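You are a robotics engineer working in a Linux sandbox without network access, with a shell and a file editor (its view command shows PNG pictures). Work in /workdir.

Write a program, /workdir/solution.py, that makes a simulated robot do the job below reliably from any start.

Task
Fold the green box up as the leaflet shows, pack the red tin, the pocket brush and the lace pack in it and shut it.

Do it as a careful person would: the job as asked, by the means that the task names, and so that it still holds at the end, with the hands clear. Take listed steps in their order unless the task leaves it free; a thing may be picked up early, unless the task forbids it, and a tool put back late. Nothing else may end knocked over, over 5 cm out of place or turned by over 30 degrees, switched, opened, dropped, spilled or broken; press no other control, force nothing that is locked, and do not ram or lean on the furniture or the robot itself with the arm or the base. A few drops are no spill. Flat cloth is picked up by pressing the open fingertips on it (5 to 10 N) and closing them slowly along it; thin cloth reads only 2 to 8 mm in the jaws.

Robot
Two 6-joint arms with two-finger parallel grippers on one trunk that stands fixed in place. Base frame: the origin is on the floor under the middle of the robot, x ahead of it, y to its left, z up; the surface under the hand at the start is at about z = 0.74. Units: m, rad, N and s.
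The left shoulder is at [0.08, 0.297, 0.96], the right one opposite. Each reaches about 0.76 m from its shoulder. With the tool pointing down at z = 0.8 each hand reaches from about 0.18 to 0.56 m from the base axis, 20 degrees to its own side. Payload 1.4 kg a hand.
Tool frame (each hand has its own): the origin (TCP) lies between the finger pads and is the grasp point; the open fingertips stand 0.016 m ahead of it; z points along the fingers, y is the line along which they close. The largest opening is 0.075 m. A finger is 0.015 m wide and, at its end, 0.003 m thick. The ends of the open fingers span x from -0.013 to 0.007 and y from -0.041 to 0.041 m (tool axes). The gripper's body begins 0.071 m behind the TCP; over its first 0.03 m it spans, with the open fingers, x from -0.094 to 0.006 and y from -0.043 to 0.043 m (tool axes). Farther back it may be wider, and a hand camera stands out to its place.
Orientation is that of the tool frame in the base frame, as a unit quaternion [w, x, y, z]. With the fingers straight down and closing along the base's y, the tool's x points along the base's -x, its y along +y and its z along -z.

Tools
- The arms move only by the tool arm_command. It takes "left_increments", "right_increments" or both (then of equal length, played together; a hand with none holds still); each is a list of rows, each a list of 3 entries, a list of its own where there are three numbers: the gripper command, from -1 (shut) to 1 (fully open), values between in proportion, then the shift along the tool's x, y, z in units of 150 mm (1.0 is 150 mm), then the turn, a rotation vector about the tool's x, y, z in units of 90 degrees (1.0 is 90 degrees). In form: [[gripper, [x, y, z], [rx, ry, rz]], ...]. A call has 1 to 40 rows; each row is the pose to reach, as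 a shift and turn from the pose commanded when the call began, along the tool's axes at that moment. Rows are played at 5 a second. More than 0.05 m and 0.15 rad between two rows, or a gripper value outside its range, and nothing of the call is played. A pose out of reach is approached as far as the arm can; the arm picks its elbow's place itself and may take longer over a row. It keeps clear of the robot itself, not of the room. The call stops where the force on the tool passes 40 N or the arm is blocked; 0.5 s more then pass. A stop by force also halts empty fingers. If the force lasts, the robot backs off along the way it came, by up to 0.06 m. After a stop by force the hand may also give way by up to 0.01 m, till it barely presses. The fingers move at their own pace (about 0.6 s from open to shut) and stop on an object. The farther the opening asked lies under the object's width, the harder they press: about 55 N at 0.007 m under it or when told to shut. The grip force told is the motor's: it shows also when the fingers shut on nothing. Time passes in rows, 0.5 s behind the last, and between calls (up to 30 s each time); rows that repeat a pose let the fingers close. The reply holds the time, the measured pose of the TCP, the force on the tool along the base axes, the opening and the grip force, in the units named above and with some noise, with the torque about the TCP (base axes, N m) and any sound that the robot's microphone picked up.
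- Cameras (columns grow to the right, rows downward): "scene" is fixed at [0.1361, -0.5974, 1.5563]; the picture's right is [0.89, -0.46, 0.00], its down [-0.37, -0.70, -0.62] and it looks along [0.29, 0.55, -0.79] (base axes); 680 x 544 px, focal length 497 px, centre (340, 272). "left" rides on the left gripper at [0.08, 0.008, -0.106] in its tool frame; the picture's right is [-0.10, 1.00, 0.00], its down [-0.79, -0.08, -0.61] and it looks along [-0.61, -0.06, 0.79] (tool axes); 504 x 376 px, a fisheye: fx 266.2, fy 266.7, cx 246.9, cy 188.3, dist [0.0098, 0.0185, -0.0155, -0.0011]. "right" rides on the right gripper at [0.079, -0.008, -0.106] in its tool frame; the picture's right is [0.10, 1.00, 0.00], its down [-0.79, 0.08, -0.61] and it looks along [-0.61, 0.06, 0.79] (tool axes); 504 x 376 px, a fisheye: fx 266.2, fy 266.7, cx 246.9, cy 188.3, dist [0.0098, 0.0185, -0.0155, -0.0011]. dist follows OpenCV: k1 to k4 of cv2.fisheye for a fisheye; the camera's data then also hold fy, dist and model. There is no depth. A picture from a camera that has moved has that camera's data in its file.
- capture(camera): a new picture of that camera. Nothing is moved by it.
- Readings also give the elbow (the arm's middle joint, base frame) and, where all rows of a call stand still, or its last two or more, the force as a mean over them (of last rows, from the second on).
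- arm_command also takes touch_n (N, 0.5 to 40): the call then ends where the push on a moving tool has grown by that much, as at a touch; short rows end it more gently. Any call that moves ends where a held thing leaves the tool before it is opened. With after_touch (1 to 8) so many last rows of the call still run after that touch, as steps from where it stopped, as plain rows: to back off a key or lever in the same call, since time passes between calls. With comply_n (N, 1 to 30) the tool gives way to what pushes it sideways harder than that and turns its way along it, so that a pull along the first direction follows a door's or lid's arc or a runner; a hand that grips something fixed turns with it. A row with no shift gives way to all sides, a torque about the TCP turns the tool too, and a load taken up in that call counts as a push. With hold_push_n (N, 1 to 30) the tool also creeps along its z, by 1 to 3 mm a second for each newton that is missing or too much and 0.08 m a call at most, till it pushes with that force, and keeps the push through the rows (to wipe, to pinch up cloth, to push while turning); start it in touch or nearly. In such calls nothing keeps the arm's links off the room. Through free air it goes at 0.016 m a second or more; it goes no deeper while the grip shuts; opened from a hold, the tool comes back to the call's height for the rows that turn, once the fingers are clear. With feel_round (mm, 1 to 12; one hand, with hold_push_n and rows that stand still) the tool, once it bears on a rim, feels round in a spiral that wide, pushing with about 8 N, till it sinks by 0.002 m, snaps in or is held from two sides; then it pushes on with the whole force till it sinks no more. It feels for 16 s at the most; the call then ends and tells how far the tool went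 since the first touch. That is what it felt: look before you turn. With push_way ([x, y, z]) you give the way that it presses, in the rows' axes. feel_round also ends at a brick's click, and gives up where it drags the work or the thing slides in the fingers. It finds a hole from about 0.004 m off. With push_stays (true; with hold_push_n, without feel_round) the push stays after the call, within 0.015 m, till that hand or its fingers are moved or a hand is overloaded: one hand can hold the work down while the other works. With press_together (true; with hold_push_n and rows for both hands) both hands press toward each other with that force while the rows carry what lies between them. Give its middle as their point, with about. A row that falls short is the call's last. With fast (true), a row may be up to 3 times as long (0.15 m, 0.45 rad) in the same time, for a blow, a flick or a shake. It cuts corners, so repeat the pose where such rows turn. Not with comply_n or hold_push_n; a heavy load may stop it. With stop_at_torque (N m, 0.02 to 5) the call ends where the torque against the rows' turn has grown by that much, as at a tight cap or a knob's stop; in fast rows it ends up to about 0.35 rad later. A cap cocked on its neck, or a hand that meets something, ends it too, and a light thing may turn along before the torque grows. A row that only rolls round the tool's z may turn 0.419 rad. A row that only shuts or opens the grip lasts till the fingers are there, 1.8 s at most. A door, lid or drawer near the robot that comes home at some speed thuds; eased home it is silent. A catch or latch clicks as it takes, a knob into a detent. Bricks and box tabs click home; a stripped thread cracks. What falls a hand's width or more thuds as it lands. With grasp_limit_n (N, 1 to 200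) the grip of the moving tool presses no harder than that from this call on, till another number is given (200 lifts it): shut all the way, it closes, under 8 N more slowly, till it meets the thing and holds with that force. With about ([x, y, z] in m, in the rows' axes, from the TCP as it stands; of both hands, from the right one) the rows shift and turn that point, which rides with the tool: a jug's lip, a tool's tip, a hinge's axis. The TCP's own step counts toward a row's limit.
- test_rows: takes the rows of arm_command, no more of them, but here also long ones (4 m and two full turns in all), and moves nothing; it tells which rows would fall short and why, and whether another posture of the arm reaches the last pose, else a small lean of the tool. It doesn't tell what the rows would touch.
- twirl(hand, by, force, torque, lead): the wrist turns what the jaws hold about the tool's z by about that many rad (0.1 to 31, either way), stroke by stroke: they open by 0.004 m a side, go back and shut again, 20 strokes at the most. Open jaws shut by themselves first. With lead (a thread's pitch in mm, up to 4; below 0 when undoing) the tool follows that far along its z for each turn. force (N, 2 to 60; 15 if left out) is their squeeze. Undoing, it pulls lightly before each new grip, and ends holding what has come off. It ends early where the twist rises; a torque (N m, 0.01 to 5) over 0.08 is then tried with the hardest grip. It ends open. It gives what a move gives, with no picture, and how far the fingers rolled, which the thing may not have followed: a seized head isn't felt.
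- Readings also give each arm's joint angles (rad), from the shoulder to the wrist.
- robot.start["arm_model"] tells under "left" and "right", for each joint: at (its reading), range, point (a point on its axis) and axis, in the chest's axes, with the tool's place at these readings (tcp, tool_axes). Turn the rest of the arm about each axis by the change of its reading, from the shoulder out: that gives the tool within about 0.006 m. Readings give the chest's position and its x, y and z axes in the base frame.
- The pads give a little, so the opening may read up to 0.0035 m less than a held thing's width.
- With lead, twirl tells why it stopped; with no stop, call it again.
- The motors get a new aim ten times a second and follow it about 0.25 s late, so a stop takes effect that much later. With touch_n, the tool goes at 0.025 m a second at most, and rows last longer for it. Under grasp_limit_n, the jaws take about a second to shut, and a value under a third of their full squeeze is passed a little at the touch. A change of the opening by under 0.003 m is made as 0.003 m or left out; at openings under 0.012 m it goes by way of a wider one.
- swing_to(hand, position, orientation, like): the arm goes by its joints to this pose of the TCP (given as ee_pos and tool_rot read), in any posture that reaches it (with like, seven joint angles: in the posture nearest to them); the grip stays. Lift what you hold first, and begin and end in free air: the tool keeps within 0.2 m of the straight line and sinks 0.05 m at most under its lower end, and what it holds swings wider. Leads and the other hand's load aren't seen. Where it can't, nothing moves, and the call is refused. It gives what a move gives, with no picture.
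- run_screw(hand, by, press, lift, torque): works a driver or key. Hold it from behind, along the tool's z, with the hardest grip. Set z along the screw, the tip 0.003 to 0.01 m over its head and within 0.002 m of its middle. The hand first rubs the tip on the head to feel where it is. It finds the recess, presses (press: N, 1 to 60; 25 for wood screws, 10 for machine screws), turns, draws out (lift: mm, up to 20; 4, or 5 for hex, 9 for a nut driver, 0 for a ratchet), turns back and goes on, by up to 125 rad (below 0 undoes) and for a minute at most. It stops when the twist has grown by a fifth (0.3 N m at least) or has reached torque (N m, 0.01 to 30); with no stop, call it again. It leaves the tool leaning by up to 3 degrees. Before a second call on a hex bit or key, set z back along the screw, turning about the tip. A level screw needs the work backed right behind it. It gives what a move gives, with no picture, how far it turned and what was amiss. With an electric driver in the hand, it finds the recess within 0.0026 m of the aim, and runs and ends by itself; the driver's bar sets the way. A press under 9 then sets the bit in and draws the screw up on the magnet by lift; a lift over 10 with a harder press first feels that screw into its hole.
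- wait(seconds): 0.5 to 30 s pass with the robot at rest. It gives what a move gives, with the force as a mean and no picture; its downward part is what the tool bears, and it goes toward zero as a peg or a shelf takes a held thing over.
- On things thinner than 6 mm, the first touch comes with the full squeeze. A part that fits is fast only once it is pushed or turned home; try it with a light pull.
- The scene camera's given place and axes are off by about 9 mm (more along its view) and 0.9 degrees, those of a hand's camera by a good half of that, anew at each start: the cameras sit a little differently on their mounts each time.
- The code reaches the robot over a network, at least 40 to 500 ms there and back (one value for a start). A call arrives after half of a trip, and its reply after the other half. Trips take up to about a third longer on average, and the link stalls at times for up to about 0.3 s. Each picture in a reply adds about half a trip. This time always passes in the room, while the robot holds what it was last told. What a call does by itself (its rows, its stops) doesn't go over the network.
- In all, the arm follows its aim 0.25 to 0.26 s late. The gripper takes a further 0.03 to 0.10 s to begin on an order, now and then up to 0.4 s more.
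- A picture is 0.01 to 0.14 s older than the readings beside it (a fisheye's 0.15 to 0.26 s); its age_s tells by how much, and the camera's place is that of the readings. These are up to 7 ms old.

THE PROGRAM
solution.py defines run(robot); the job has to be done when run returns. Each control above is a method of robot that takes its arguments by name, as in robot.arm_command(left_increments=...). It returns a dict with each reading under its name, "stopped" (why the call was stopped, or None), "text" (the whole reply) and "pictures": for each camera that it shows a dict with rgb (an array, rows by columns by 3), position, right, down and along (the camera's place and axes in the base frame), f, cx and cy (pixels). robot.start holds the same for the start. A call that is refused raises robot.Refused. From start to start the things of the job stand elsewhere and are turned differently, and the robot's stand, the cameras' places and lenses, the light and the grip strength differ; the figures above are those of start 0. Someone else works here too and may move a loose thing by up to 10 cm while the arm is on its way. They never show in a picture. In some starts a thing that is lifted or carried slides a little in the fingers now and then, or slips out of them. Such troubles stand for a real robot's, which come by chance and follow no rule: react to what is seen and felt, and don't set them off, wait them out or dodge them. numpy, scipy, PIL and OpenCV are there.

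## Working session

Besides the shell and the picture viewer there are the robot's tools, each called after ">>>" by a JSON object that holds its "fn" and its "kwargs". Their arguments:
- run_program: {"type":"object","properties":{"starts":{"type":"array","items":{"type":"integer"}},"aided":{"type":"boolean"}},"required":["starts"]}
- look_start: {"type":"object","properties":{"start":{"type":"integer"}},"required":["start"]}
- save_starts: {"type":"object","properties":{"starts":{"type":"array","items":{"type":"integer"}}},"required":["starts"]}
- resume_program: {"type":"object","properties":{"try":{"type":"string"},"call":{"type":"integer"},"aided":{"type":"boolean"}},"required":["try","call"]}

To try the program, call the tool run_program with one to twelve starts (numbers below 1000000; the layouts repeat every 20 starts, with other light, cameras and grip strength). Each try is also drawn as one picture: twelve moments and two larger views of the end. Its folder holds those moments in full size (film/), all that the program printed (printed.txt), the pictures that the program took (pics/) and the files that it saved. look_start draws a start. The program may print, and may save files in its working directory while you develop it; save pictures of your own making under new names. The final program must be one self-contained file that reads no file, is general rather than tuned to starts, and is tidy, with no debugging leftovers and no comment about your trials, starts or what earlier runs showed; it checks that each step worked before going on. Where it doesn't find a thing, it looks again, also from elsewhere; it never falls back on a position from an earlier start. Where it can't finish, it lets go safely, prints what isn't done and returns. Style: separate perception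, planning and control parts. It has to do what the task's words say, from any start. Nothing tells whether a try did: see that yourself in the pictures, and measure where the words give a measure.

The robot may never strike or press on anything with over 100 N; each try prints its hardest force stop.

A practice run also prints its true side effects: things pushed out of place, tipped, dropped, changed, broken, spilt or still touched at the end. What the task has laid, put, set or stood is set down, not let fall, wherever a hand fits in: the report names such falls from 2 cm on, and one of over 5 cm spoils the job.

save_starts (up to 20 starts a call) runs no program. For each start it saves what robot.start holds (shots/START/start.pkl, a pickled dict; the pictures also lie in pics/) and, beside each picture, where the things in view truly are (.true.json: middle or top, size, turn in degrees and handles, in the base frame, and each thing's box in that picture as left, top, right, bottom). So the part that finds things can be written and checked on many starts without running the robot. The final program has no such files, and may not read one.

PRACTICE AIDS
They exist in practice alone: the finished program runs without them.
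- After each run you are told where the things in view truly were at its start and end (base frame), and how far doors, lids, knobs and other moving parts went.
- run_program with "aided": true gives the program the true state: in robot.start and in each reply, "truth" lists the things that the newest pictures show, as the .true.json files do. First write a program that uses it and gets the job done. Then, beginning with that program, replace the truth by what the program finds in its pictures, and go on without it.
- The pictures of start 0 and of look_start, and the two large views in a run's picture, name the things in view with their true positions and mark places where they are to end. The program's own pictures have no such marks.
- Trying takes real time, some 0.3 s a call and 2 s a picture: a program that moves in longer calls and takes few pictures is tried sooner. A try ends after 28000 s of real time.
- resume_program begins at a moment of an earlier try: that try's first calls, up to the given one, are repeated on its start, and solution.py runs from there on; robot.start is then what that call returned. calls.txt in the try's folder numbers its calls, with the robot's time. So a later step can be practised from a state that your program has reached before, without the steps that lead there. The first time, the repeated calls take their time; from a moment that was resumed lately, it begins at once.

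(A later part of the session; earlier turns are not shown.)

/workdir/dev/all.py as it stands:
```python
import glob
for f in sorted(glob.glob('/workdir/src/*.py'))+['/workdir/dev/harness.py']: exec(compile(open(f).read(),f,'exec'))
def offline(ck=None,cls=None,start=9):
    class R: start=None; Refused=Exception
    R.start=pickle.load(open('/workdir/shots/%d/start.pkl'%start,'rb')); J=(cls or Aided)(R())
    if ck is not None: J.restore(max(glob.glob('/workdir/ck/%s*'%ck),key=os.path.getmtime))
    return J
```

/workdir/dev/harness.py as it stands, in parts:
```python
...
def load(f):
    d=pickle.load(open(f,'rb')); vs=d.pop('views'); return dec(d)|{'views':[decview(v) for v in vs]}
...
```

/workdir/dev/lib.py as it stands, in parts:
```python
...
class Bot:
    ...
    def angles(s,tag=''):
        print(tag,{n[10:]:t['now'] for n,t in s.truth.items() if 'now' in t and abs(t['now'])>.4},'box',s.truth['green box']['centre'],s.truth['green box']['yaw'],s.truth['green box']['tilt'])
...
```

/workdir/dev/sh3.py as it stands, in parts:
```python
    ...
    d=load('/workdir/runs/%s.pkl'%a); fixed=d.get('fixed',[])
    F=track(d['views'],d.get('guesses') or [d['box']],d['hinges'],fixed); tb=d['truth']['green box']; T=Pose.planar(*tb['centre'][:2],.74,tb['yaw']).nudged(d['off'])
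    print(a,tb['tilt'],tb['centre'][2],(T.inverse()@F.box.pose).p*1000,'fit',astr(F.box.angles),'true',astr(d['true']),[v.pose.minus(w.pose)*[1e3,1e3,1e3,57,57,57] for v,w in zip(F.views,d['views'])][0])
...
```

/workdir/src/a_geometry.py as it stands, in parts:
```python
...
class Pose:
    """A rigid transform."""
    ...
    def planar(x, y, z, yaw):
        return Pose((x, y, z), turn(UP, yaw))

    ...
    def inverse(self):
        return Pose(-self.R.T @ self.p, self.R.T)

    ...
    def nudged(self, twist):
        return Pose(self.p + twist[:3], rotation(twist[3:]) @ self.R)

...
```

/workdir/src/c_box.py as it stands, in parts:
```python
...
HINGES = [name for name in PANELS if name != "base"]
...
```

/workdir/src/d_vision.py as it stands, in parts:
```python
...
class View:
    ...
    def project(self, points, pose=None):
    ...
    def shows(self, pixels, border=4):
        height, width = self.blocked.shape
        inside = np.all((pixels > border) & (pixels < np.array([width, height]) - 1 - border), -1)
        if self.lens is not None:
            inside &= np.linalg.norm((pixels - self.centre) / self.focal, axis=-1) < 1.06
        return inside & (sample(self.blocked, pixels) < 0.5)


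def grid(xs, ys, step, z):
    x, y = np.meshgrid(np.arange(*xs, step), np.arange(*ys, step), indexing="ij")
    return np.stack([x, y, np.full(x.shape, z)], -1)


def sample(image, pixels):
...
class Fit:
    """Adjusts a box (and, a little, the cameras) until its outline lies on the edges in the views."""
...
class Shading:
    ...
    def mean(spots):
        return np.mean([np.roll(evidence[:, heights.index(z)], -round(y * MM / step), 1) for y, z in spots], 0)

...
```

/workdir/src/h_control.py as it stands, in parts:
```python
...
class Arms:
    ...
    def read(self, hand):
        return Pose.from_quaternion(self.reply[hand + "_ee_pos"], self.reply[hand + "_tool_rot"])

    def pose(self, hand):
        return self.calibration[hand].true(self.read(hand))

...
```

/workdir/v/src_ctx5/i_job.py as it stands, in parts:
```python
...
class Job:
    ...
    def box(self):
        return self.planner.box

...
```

```bash
cd /workdir && cat > dev/ap2.py <<'E'
exec(open('/workdir/dev/all.py').read())
for r in sys.argv[1:]:
    out=[]
    for f in sorted(glob.glob('/workdir/runs/%s/app*.pkl'%r)):
        d=load(f); b=d['box']; v=d['views'][0]; tip=v.read(np.array([0,0,.04]))
        F=Fit([v],b,.004,{n:1.5 for n in HINGES if abs(b.angles[n])>8},(12,8,5,3)); S=F.box.pose@b.pose.inverse(); e=(S(tip)-tip)*1000
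        out.append('%s%s(%.0f,%.0f|%.0f,%.0f)'%(d['tag'][:2],v.name[0],*e[:2],*(v.read.R.T@e)[:2]))
    print(r,' '.join(out))
E
python3 dev/ap2.py 046_start0 046_start14 049_start1 049_start6 049_start10 049_start11; grep survey runs/04[69]*/log.txt | grep off
```

```text
046_start0 prr(-1,1|-1,1) swr(1,1|-1,-0) drr(0,0|-0,0) prr(0,-1|-1,0) swr(1,-1|1,-0) prr(2,-1|-1,-2) prr(2,-1|-2,-2) prr(2,-2|-1,-2) prr(1,-0|-1,-1) prr(2,0|-1,-0) prr(1,-1|-1,-1) prr(0,-1|0,-1) eal(-1,-1|1,-1) drr(1,1|-1,-1) eal(-2,-0|2,-0) eal(-0,-1|0,-1) drr(1,-0|-0,1) eal(-0,-1|-0,0) prr(-0,1|-0,1) drr(2,0|1,-2) drr(-0,0|-0,0) ror(0,0|-0,0) ser(0,-0|0,-0) drr(-1,1|-1,1) prr(-0,0|0,0) swr(0,-0|-0,-0) prr(-0,-1|1,0) drr(-1,2|-2,1) swr(0,-1|0,-0) prr(1,1|-0,1) prr(-0,-2|1,-1) swr(0,-1|1,-1) prr(2,-1|-3,0) prr(2,-1|-3,0) prr(3,-1|-3,1) prr(3,-1|-3,1) drr(-0,2|-1,1) lil(0,0|0,-0) ral(-0,-1|-1,-0)
046_start14 prr(1,1|-1,-0) prr(-0,-0|0,0) prr(-0,0|-0,0) swr(1,1|-2,-1) prr(2,-1|1,-2) swr(2,-2|2,-2) prr(2,-1|-2,-1) prr(3,-1|-3,-1) prr(2,-2|-2,-2) prr(2,-1|-2,-1) prr(3,0|-3,0) prr(2,-2|-2,-2)
049_start1 prr(-2,2|0,3) swr(-0,2|-1,2) drr(-1,3|-1,3) prr(-1,0|1,-1) swr(1,-0|-1,1) prr(1,0|-1,0) prr(-0,-3|1,-3) eal(0,-2|0,-2) drr(-1,1|1,-0) eal(-0,-2|0,-2) eal(1,-2|-1,-2) drr(1,1|1,1) eal(1,-3|-0,2) eal(1,-4|2,-3) drr(2,-2|-3,0) prr(-4,2|3,3) drr(2,-3|3,-1) prr(-1,3|2,3) prr(-1,2|2,1) prr(-3,2|3,1) prr(-1,2|1,1) prr(-4,3|5,1) drr(-3,-1|2,2) ror(-1,-0|1,-0) ser(0,0|-0,-0) drr(-4,1|0,4) prr(4,-2|-4,-2) swr(1,-1|-1,-1) prr(-1,-4|4,1) swr(1,-4|4,-1) prr(1,-4|-1,-4) prr(1,-4|-1,-4) prr(-1,-2|1,-2) prr(1,-4|-1,-4) swr(2,-4|4,-2) prr(1,-3|-1,-3)
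049_start6 prr(1,-0|-0,1) swr(0,0|0,0) drr(1,-0|0,-1) prr(2,2|-3,1) swr(-0,1|-0,1) prr(-1,1|2,0) prr(2,-2|-3,0)
049_start10 prr(0,1|1,1) swr(2,-1|-2,1) drr(1,-1|-1,1) drr(1,-1|-1,1) drr(1,-1|-1,1) drr(1,-1|-0,1)
049_start11 prr(1,4|3,1) swr(1,3|-3,-1) swr(0,5|-5,-0) drl(1,-0|-0,1) drr(-1,3|3,-1) drr(-1,2|2,-0) drr(-1,3|-3,0) prr(0,-2|-2,-0) swr(1,-2|-2,1) prr(1,0|-1,-0) prr(0,0|-0,0) swr(-1,1|1,-1) prr(-1,-1|1,-1) prr(-1,-1|1,-1) swr(0,4|-4,-1) prr(-1,-2|2,-1) swr(1,4|4,-0) swr(-0,2|2,-1)
runs/046_start0/log.txt:survey 12 box (467,-114,159) off [3.6 9.1 0.  0.  0.  1.5] board (464,280,33) leaflet (681,-150,6)
runs/046_start14/log.txt:survey 12 box (359,-154,176) off [-3.   4.9 -0.   0.   0.   0.8] board (316,180,66) leaflet (527,-150,351)
runs/049_start1/log.txt:survey 12 box (425,-235,143) off [ -3.1 -11.6  -0.3   0.    0.   -1.6] board (588,148,60) leaflet (665,-506,354)
runs/049_start10/log.txt:survey 10 box (280,-214,197) off [-4.6 -4.4  0.2  0.   0.  -0.4] board (340,152,135) leaflet (557,-182,351)
runs/049_start11/log.txt:survey 12 box (453,-180,183) off [11.8 16.6 -0.5  0.   0.   2.3] board (512,100,81) leaflet (660,-284,3)
runs/049_start6/log.txt:survey 12 box (381,-192,356) off [-12.5  -0.1  -0.    0.    0.   -0.2] board (312,260,84) leaflet None
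```

```bash
cd /workdir && cat > dev/g1.py <<'E'
exec(open('/workdir/dev/all.py').read())
ims=[load('/workdir/runs/046_start0/%s.pkl'%n)['views'][0].rgb[...,::-1] for n in 'goo080 gap081 goo082 goo083 gap084 goo085 goo086 gap087 goo088'.split()]
print([i.shape for i in ims]); ims=[cv2.resize(i,(504,376)) for i in ims]
cv2.imwrite('/tmp/o.png',np.vstack([np.hstack(ims[k:k+3]) for k in (0,3,6)]))
d=load('/workdir/runs/046_start0/goo080.pkl'); print({k:v for k,v in d['truth'].items() if 'green' not in k})
E
python3 dev/g1.py; tail -22 runs/046_start0/log.txt | cut -c1-170
```

```text
[(376, 504, 3), (376, 504, 3), (376, 504, 3), (376, 504, 3), (376, 504, 3), (376, 504, 3), (376, 504, 3), (376, 504, 3), (376, 504, 3)]
{'red tin': {'name': 'red tin', 'centre': [0.521, 0.194, 0.757], 'size': [0.054, 0.054, 0.018], 'yaw': 31.0, 'tilt': 0, 'foot_top_z': [0.748, 0.766]}, 'pocket brush': {'name': 'pocket brush', 'centre': [0.478, 0.267, 0.758], 'size': [0.085, 0.028, 0.021], 'yaw': 31.0, 'tilt': 0, 'foot_top_z': [0.748, 0.769]}, 'lace pack': {'name': 'lace pack', 'centre': [0.437, 0.335, 0.756], 'size': [0.08, 0.036, 0.017], 'yaw': 31.0, 'tilt': 0, 'foot_top_z': [0.748, 0.765]}, 'goods board': {'name': 'goods board', 'centre': [0.483, 0.258, 0.744], 'size': [0.12, 0.28, 0.008], 'yaw': 31.0, 'tilt': 0, 'foot_top_z': [0.74, 0.748]}, 'leaflet': {'name': 'leaflet', 'centre': [0.789, -0.087, 0.873], 'size': [0.42, 0.193, 0.265], 'yaw': -86.0, 'tilt': 0, 'foot_top_z': [0.74, 1.005]}}
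  ! 676 arm_command stopped in row 16 (right hand): the held thing left the tool; the commanded pose is now the measured one
690 t1496 o65 swing r r1.00 p0.27#60: w-82 | at (462,-38,146) d [ 0.7 -0.9] -0.4
716 t1544 o67 press r r1.00 p0.00#9:  | at (463,-39,146) d [-0.5  0.2] 0.4
742 t1592 o69 press r r1.00 p0.05#10:  | at (463,-39,146) d [-0.4  0. ] -0.0
768 t1640 o71 press r r1.00 p0.05#11:  | at (463,-39,146) d [ 0.3 -0. ] 0.1
795 t1690 o73 press r r1.00 p0.13#12: w-96 | at (463,-41,147) d [-0.9  1.7] 0.7
796 DONE crease_lid t1692 fr90 ri93 in86 fl73 s+90 fe+90 be+84 w+94 s-90 fe-90 be-84 w-96
810 t1716 o75 drag r r1.00 p0.13#48:  | at (395,-97,177) d [-4.5 -3.4] -1.1
832 t1779 o77 lift r r1.00 p0.10#18 pin: ba17 | at (394,-97,177) d [1.  0.2] 0.4
861 t1854 o79 raise r r1.00 p0.10#18 pin: ba64 li3 fl79 be+88 be-88 | at (369,36,172) d [  31.3 -131.3] -5.1
862 DONE raise_back t1856 fr90 ri93 in86 ba64 li3 fl79 s+90 fe+90 be+88 w+94 s-90 fe-90 be-88 w-96
868 goods red tin [-132.  -186.9   17. ] 0
transfer 0.87 (270, -12, 0)
883 goods red tin [-43.3   6.8  12. ] 0
888 goods pocket brush [ -79.5 -253.5   18. ] 0
transfer 0.87 (0, 0, 0)
903 goods pocket brush [32.2 30.2 13. ] 0
908 goods lace pack [ -29.7 -315.3   16. ] 0
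transfer 0.50 (0, -12, 0)
923 goods lace pack [ 36.8 -18.6  11. ] 0
924 DONE pack t1987 fr90 ri93 in86 ba39 fl74 s+90 fe+90 be+86 w+94 s-90 fe-90 be-86 w-96
FAILED neither hand can reach to shut
```

View /tmp/o.png

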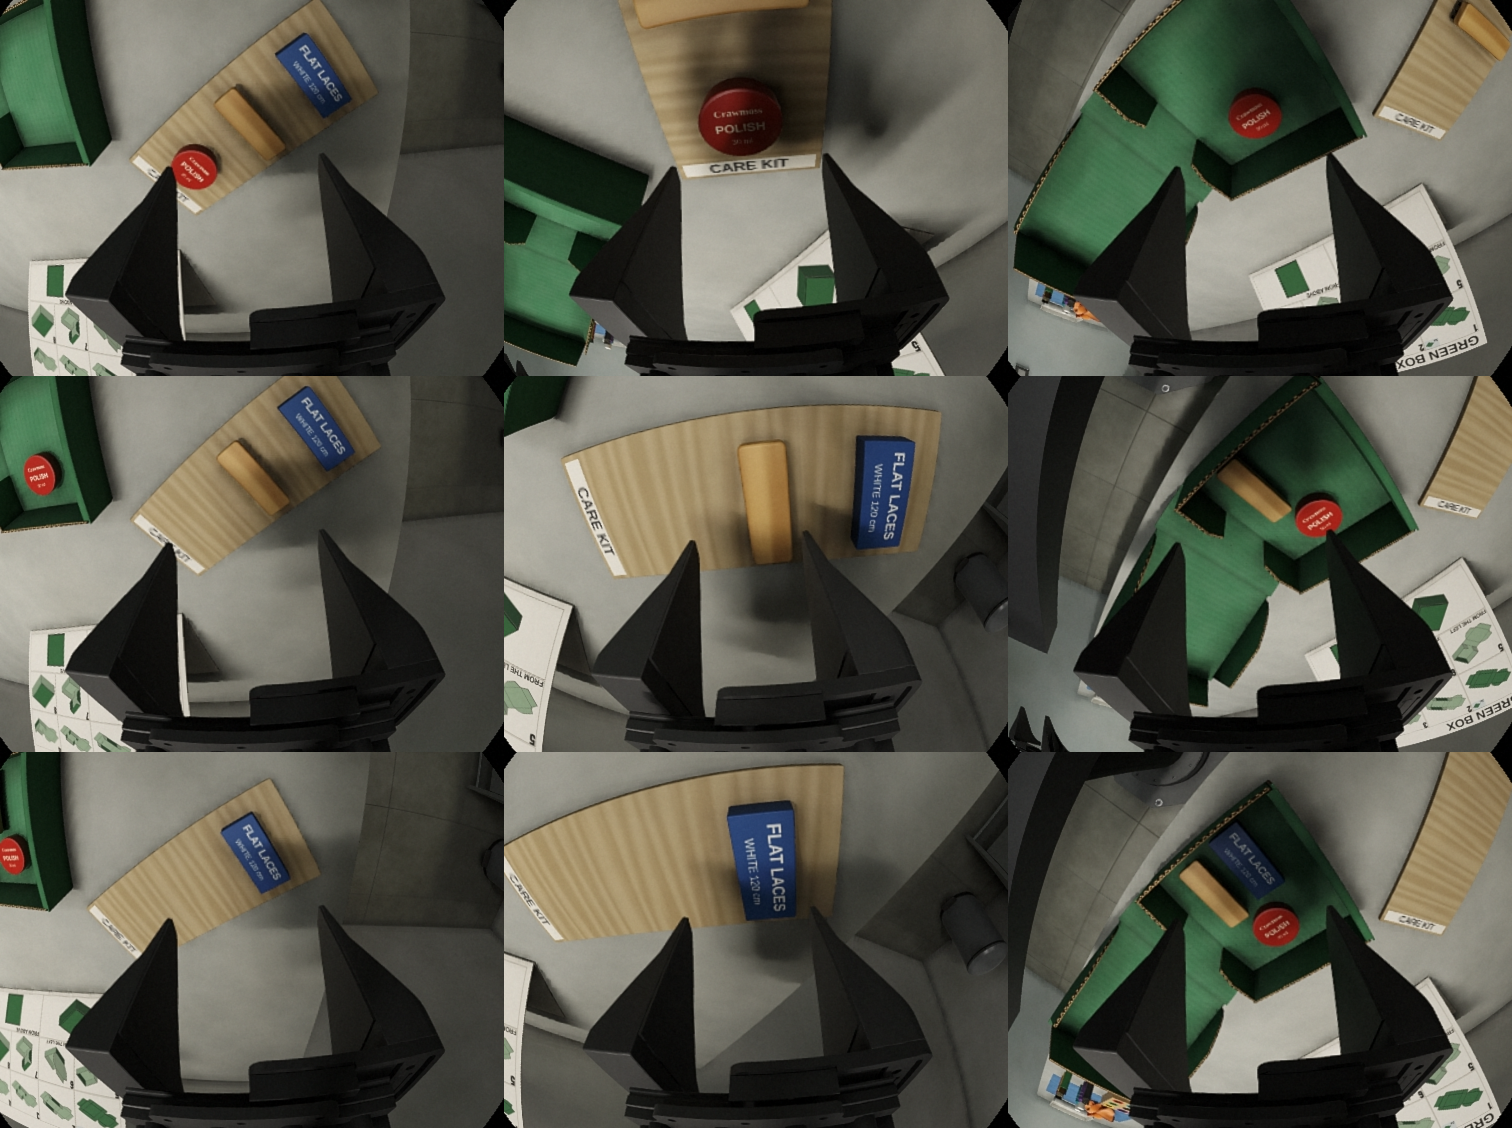

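```bash
cd /workdir && cat > dev/g2.py <<'E'
exec(open('/workdir/dev/all.py').read())
np.set_printoptions(precision=2)
import matplotlib; matplotlib.use('Agg'); import matplotlib.pyplot as plt
fs=sorted(glob.glob('/workdir/runs/04[69]*/sur001.pkl'))+['G']; fig,ax=plt.subplots(2,4,figsize=(16,7)); ax=ax.ravel()
for a,f in zip(ax,fs):
  for g in ([f] if f!='G' else glob.glob('/workdir/runs/046_start0/g*.pkl')):
    d=load(g); T=d['truth']; tb=T['green box']; P0=Pose.planar(*tb['centre'][:2],.74,tb['yaw']); S=P0.nudged(d['off'])@P0.inverse()
    for n,c,pts in(('pocket brush','orange',[(x,y,.0105) for x in np.linspace(-.03,.03,7) for y in(-.004,.004)]),('goods board','gray',[(x,y,.004) for x in (-.051,.051) for y in np.linspace(-.09,.09,9)]),('red tin','red',[(.016*math.cos(k),.016*math.sin(k),.009) for k in range(6)]),('lace pack','blue',[(x,y,.0085) for x in(-.03,0,.03) for y in(-.008,.008)])):
        if n not in T: continue
        P=Pose.planar(*T[n]['centre'],T[n]['yaw'])(pts); P=P+(d['board'].p-Pose.planar(*T['goods board']['centre'],T['goods board']['yaw'])((0,.0125,.004)))*0
        for v in d['views']:
            if v.name!='left': continue
            px=v.project(P+d['off'][:3]*0); px=px[v.shows(px)]; C=sample(v.colour,px)
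            a.plot(C[:,0],(C[:,0]-C[:,1])/(C[:,0]+C[:,1]+10),'.',color=c,ms=4)
  a.set_title(f[14:26]); a.set_ylim(-.4,.8); a.grid()
plt.tight_layout(); plt.savefig('/tmp/o.png',dpi=80)
E
python3 dev/g2.py
```

```text
Traceback (most recent call last):
  File "/workdir/dev/g2.py", line 3, in <module>
    import matplotlib; matplotlib.use('Agg'); import matplotlib.pyplot as plt
    ^^^^^^^^^^^^^^^^^
ModuleNotFoundError: No module named 'matplotlib'
```

```bash
cd /workdir && cat > dev/g2.py <<'E'
exec(open('/workdir/dev/all.py').read())
np.set_printoptions(precision=2); cols=[]
for f in sorted(glob.glob('/workdir/runs/04[69]*/sur001.pkl'))+['/workdir/runs/046_start0/%s.pkl'%n for n in('goo080','gap084')]:
    d=load(f); G=d['board'](grid((-.07,.07),(-.15,.15),.001,.015)).transpose(1,0,2)
    for kind in (0,1):
        vs=[v for v in d['views'] if (v.name=='scene')==kind]
        if not vs: continue
        v=max(vs,key=lambda v:v.shows(v.project(G[::8,::8])).mean()/np.linalg.norm(v.pose.p-d['board'].p)); C=sample(v.colour,v.project(G)); r,g,b=C.transpose(2,0,1)
        f1=(r-g)/(r+g+10); f2=(r-b)/(r+b+10); m=f2>.1
        if m.sum()>100: print(f[14:26],v.name,np.percentile(f1[m],[30,50,70]),np.percentile(f2[m],[30,50,70]))
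        cm=lambda x:cv2.applyColorMap(np.clip(x*255,0,255).astype(np.uint8),cv2.COLORMAP_JET)
        if kind==0 or len(cols)%3==0: cols.append(np.vstack([np.clip(C[...,::-1],0,255).astype(np.uint8),cm(f1/.25),cm(f2/.6)]))
cv2.imwrite('/tmp/o.png',np.hstack(cols))
E
python3 dev/g2.py
```

```text
Traceback (most recent call last):
  File "/workdir/dev/g2.py", line 4, in <module>
    d=load(f); G=d['board'](grid((-.07,.07),(-.15,.15),.001,.015)).transpose(1,0,2)
                 ~~~~~~~~~~^^^^^^^^^^^^^^^^^^^^^^^^^^^^^^^^^^^^^^^
TypeError: 'NoneType' object is not callable
```

View /tmp/o.png

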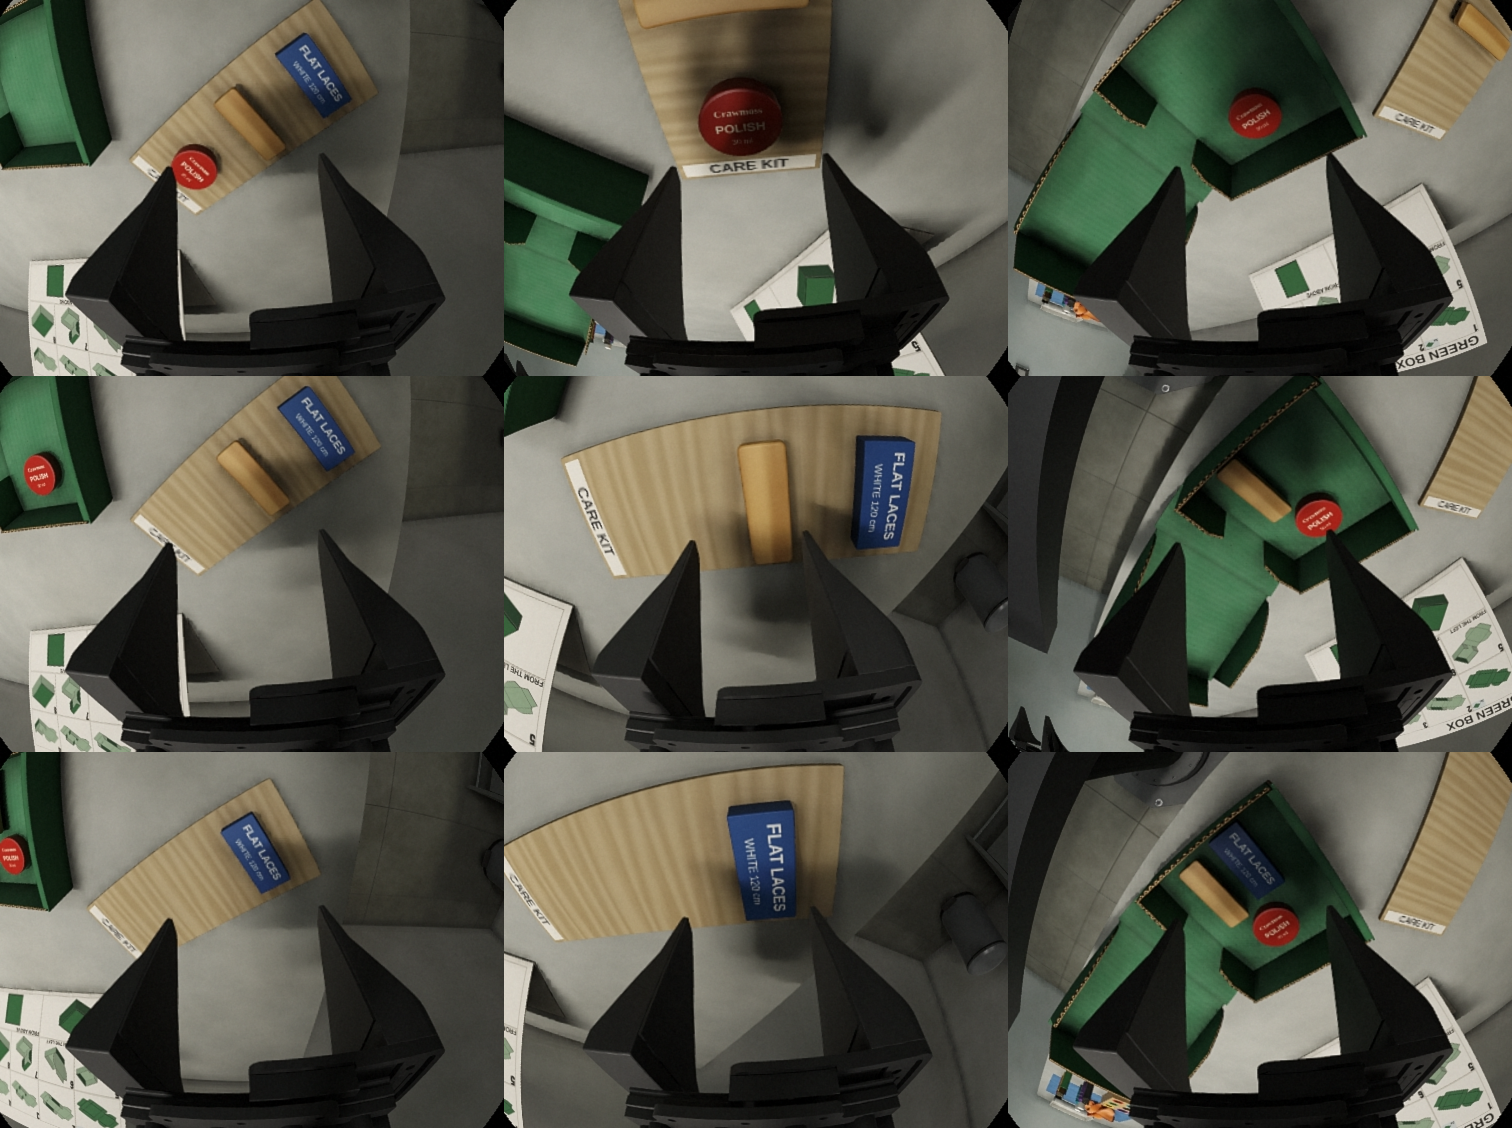

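```bash
cd /workdir && sed -i "s/d=load(f); G=/d=load(f); d['board']=d['board'] or find_board(d['views']); G=/" dev/g2.py && rm /tmp/o.png && python3 dev/g2.py
```

```text
046_start0/s right [0.07 0.09 0.15] [0.19 0.22 0.36]
046_start0/s scene [0.07 0.07 0.09] [0.18 0.2  0.23]
046_start14/ right [0.06 0.07 0.12] [0.18 0.2  0.32]
046_start14/ scene [0.05 0.06 0.06] [0.15 0.17 0.18]
049_start1/s right [0.05 0.06 0.12] [0.17 0.19 0.31]
049_start1/s scene [0.06 0.06 0.09] [0.17 0.19 0.24]
049_start10/ right [0.06 0.07 0.12] [0.17 0.19 0.31]
049_start10/ scene [0.05 0.05 0.05] [0.13 0.15 0.16]
049_start11/ left [0.08 0.1  0.17] [0.22 0.25 0.42]
049_start11/ scene [0.07 0.07 0.08] [0.19 0.2  0.22]
049_start6/s right [0.07 0.07 0.11] [0.19 0.21 0.3 ]
049_start6/s scene [0.06 0.07 0.09] [0.18 0.19 0.24]
046_start0/g left [0.06 0.07 0.08] [0.18 0.2  0.22]
046_start0/g scene [0.07 0.08 0.1 ] [0.19 0.21 0.24]
046_start0/g left [0.06 0.07 0.07] [0.17 0.19 0.21]
```

View /tmp/o.png

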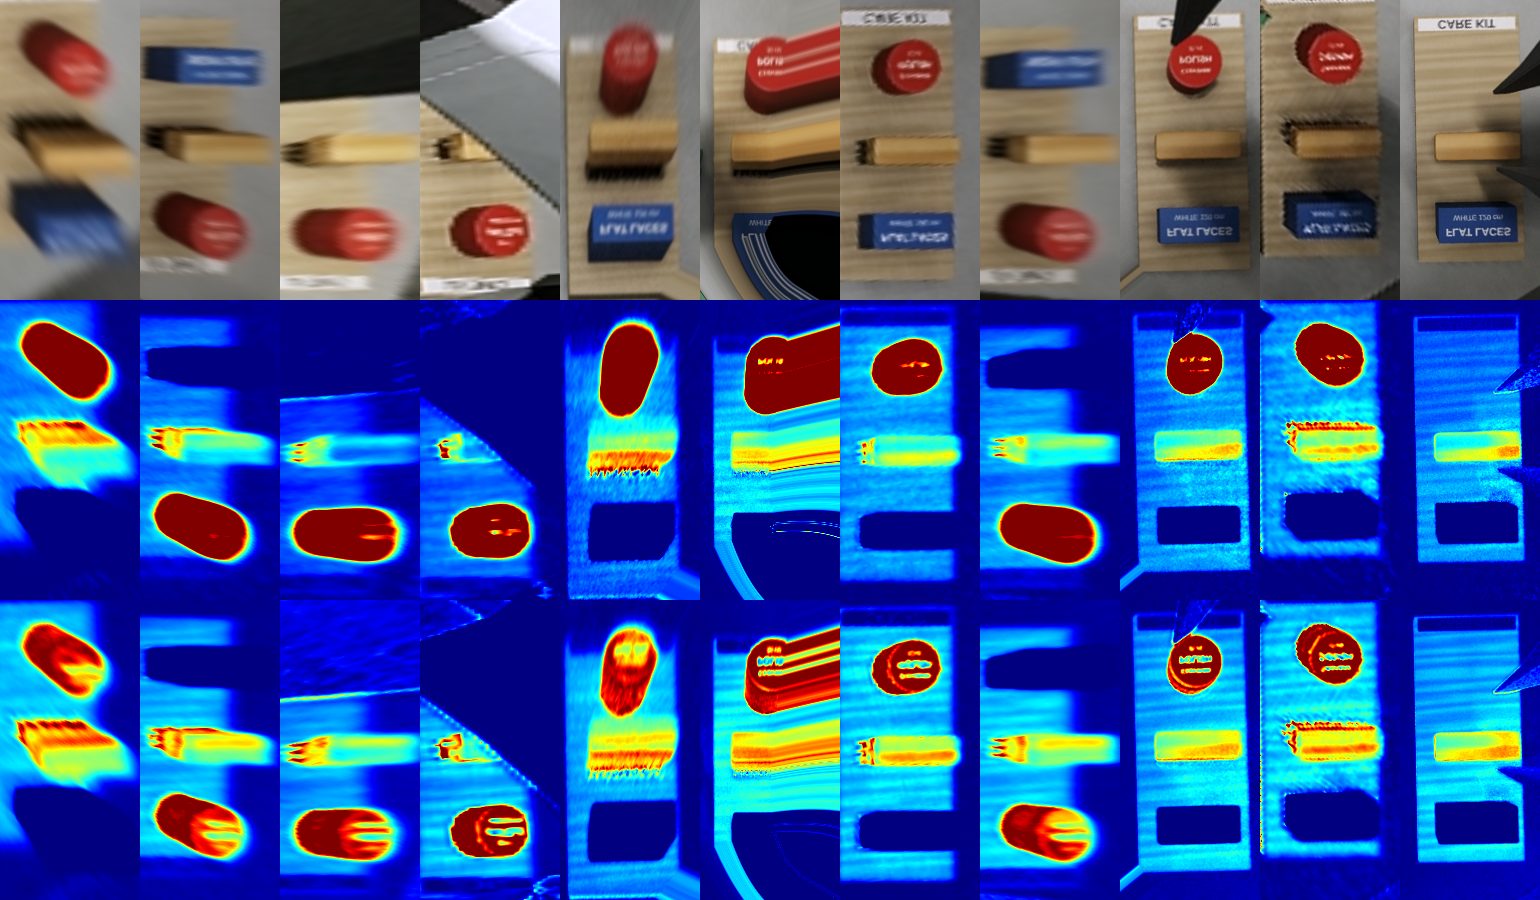

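```bash
cd /workdir && grep -h "heard" runs/*/log.txt runs/*/printed.txt 2>/dev/null | cut -c1-170 | sort | uniq | tail -25; grep -n -B3 -A3 "roll r" runs/046_start0/log.txt runs/049_start1/log.txt | cut -c1-200; tail -12 runs/045_start14/printed.txt | cut -c1-200
```

```text
  ! 296 arm_command heard: click, click
  ! 312 arm_command heard: click, click
  ! 502 arm_command heard: click, click
  ! 528 arm_command heard: click, click
s3 tip=[-38.9 -35.6 109.3] lag=[ 0.5 -1.3  0.2] F=[ 2.2 -0.3  0.5] gap=47.9 eff=[ 0.6 -2.4  3.4] fr90 ri94 in85 ba86 li70 fl98 s+90 fe+90 w+92 s-90 w-92
    box [0.379, -0.161, 0.747] 168.0 4
s4 tip=[-38.3 -42.   78.3] lag=[1.1 1.1 0.9] F=[3.7 3.7 0.6] gap=47.9 eff=[-0.1 -2.5  2.5] fr90 ri94 in85 ba87 li83 fl98 s+90 fe+90 w+92 s-90 w-92
    box [0.378, -0.161, 0.746] 168.0 3
CHECKPOINT call 539 045_start14
s5 tip=[-33.3 -48.5  74. ] lag=[  6.1   7.3 -11. ] F=[-3.3 -3.6 -0.2] gap=66.8 eff=[0. 0. 0.] fr90 ri94 in85 ba88 li90 fl89 s+90 fe+90 w+92 s-90 w-92
    box [0.377, -0.158, 0.741] 168.0 0
s6 tip=[-29.  -52.8  62.8] lag=[10.4 12.5 -7.6] F=[ 0.8  1.5 15.4] gap=66.8 eff=[0. 0. 0.] fr90 ri94 in85 ba89 li93 fl87 s+90 fe+90 w+92 s-90 w-92
    box [0.377, -0.158, 0.741] 168.0 0
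s7 tip=[-39.3 -62.5 116.9] lag=[ 0.1  2.9 -3.4] F=[-0.2  0.9 -2.4] gap=66.9 eff=[0. 0. 0.] fr90 ri94 in85 li93 fl87 s+90 fe+90 w+92 s-90 w-92
    box [0.38, -0.156, 0.742] 168.0 0
end t=1153 [fr90 ri94 in85 ba88 li93 fl87 s+90 fe+90 be+90 w+92 s-90 fe-90 be-89 w-92] moved [-8.8  1. ] -0.8 fit 377/429
```

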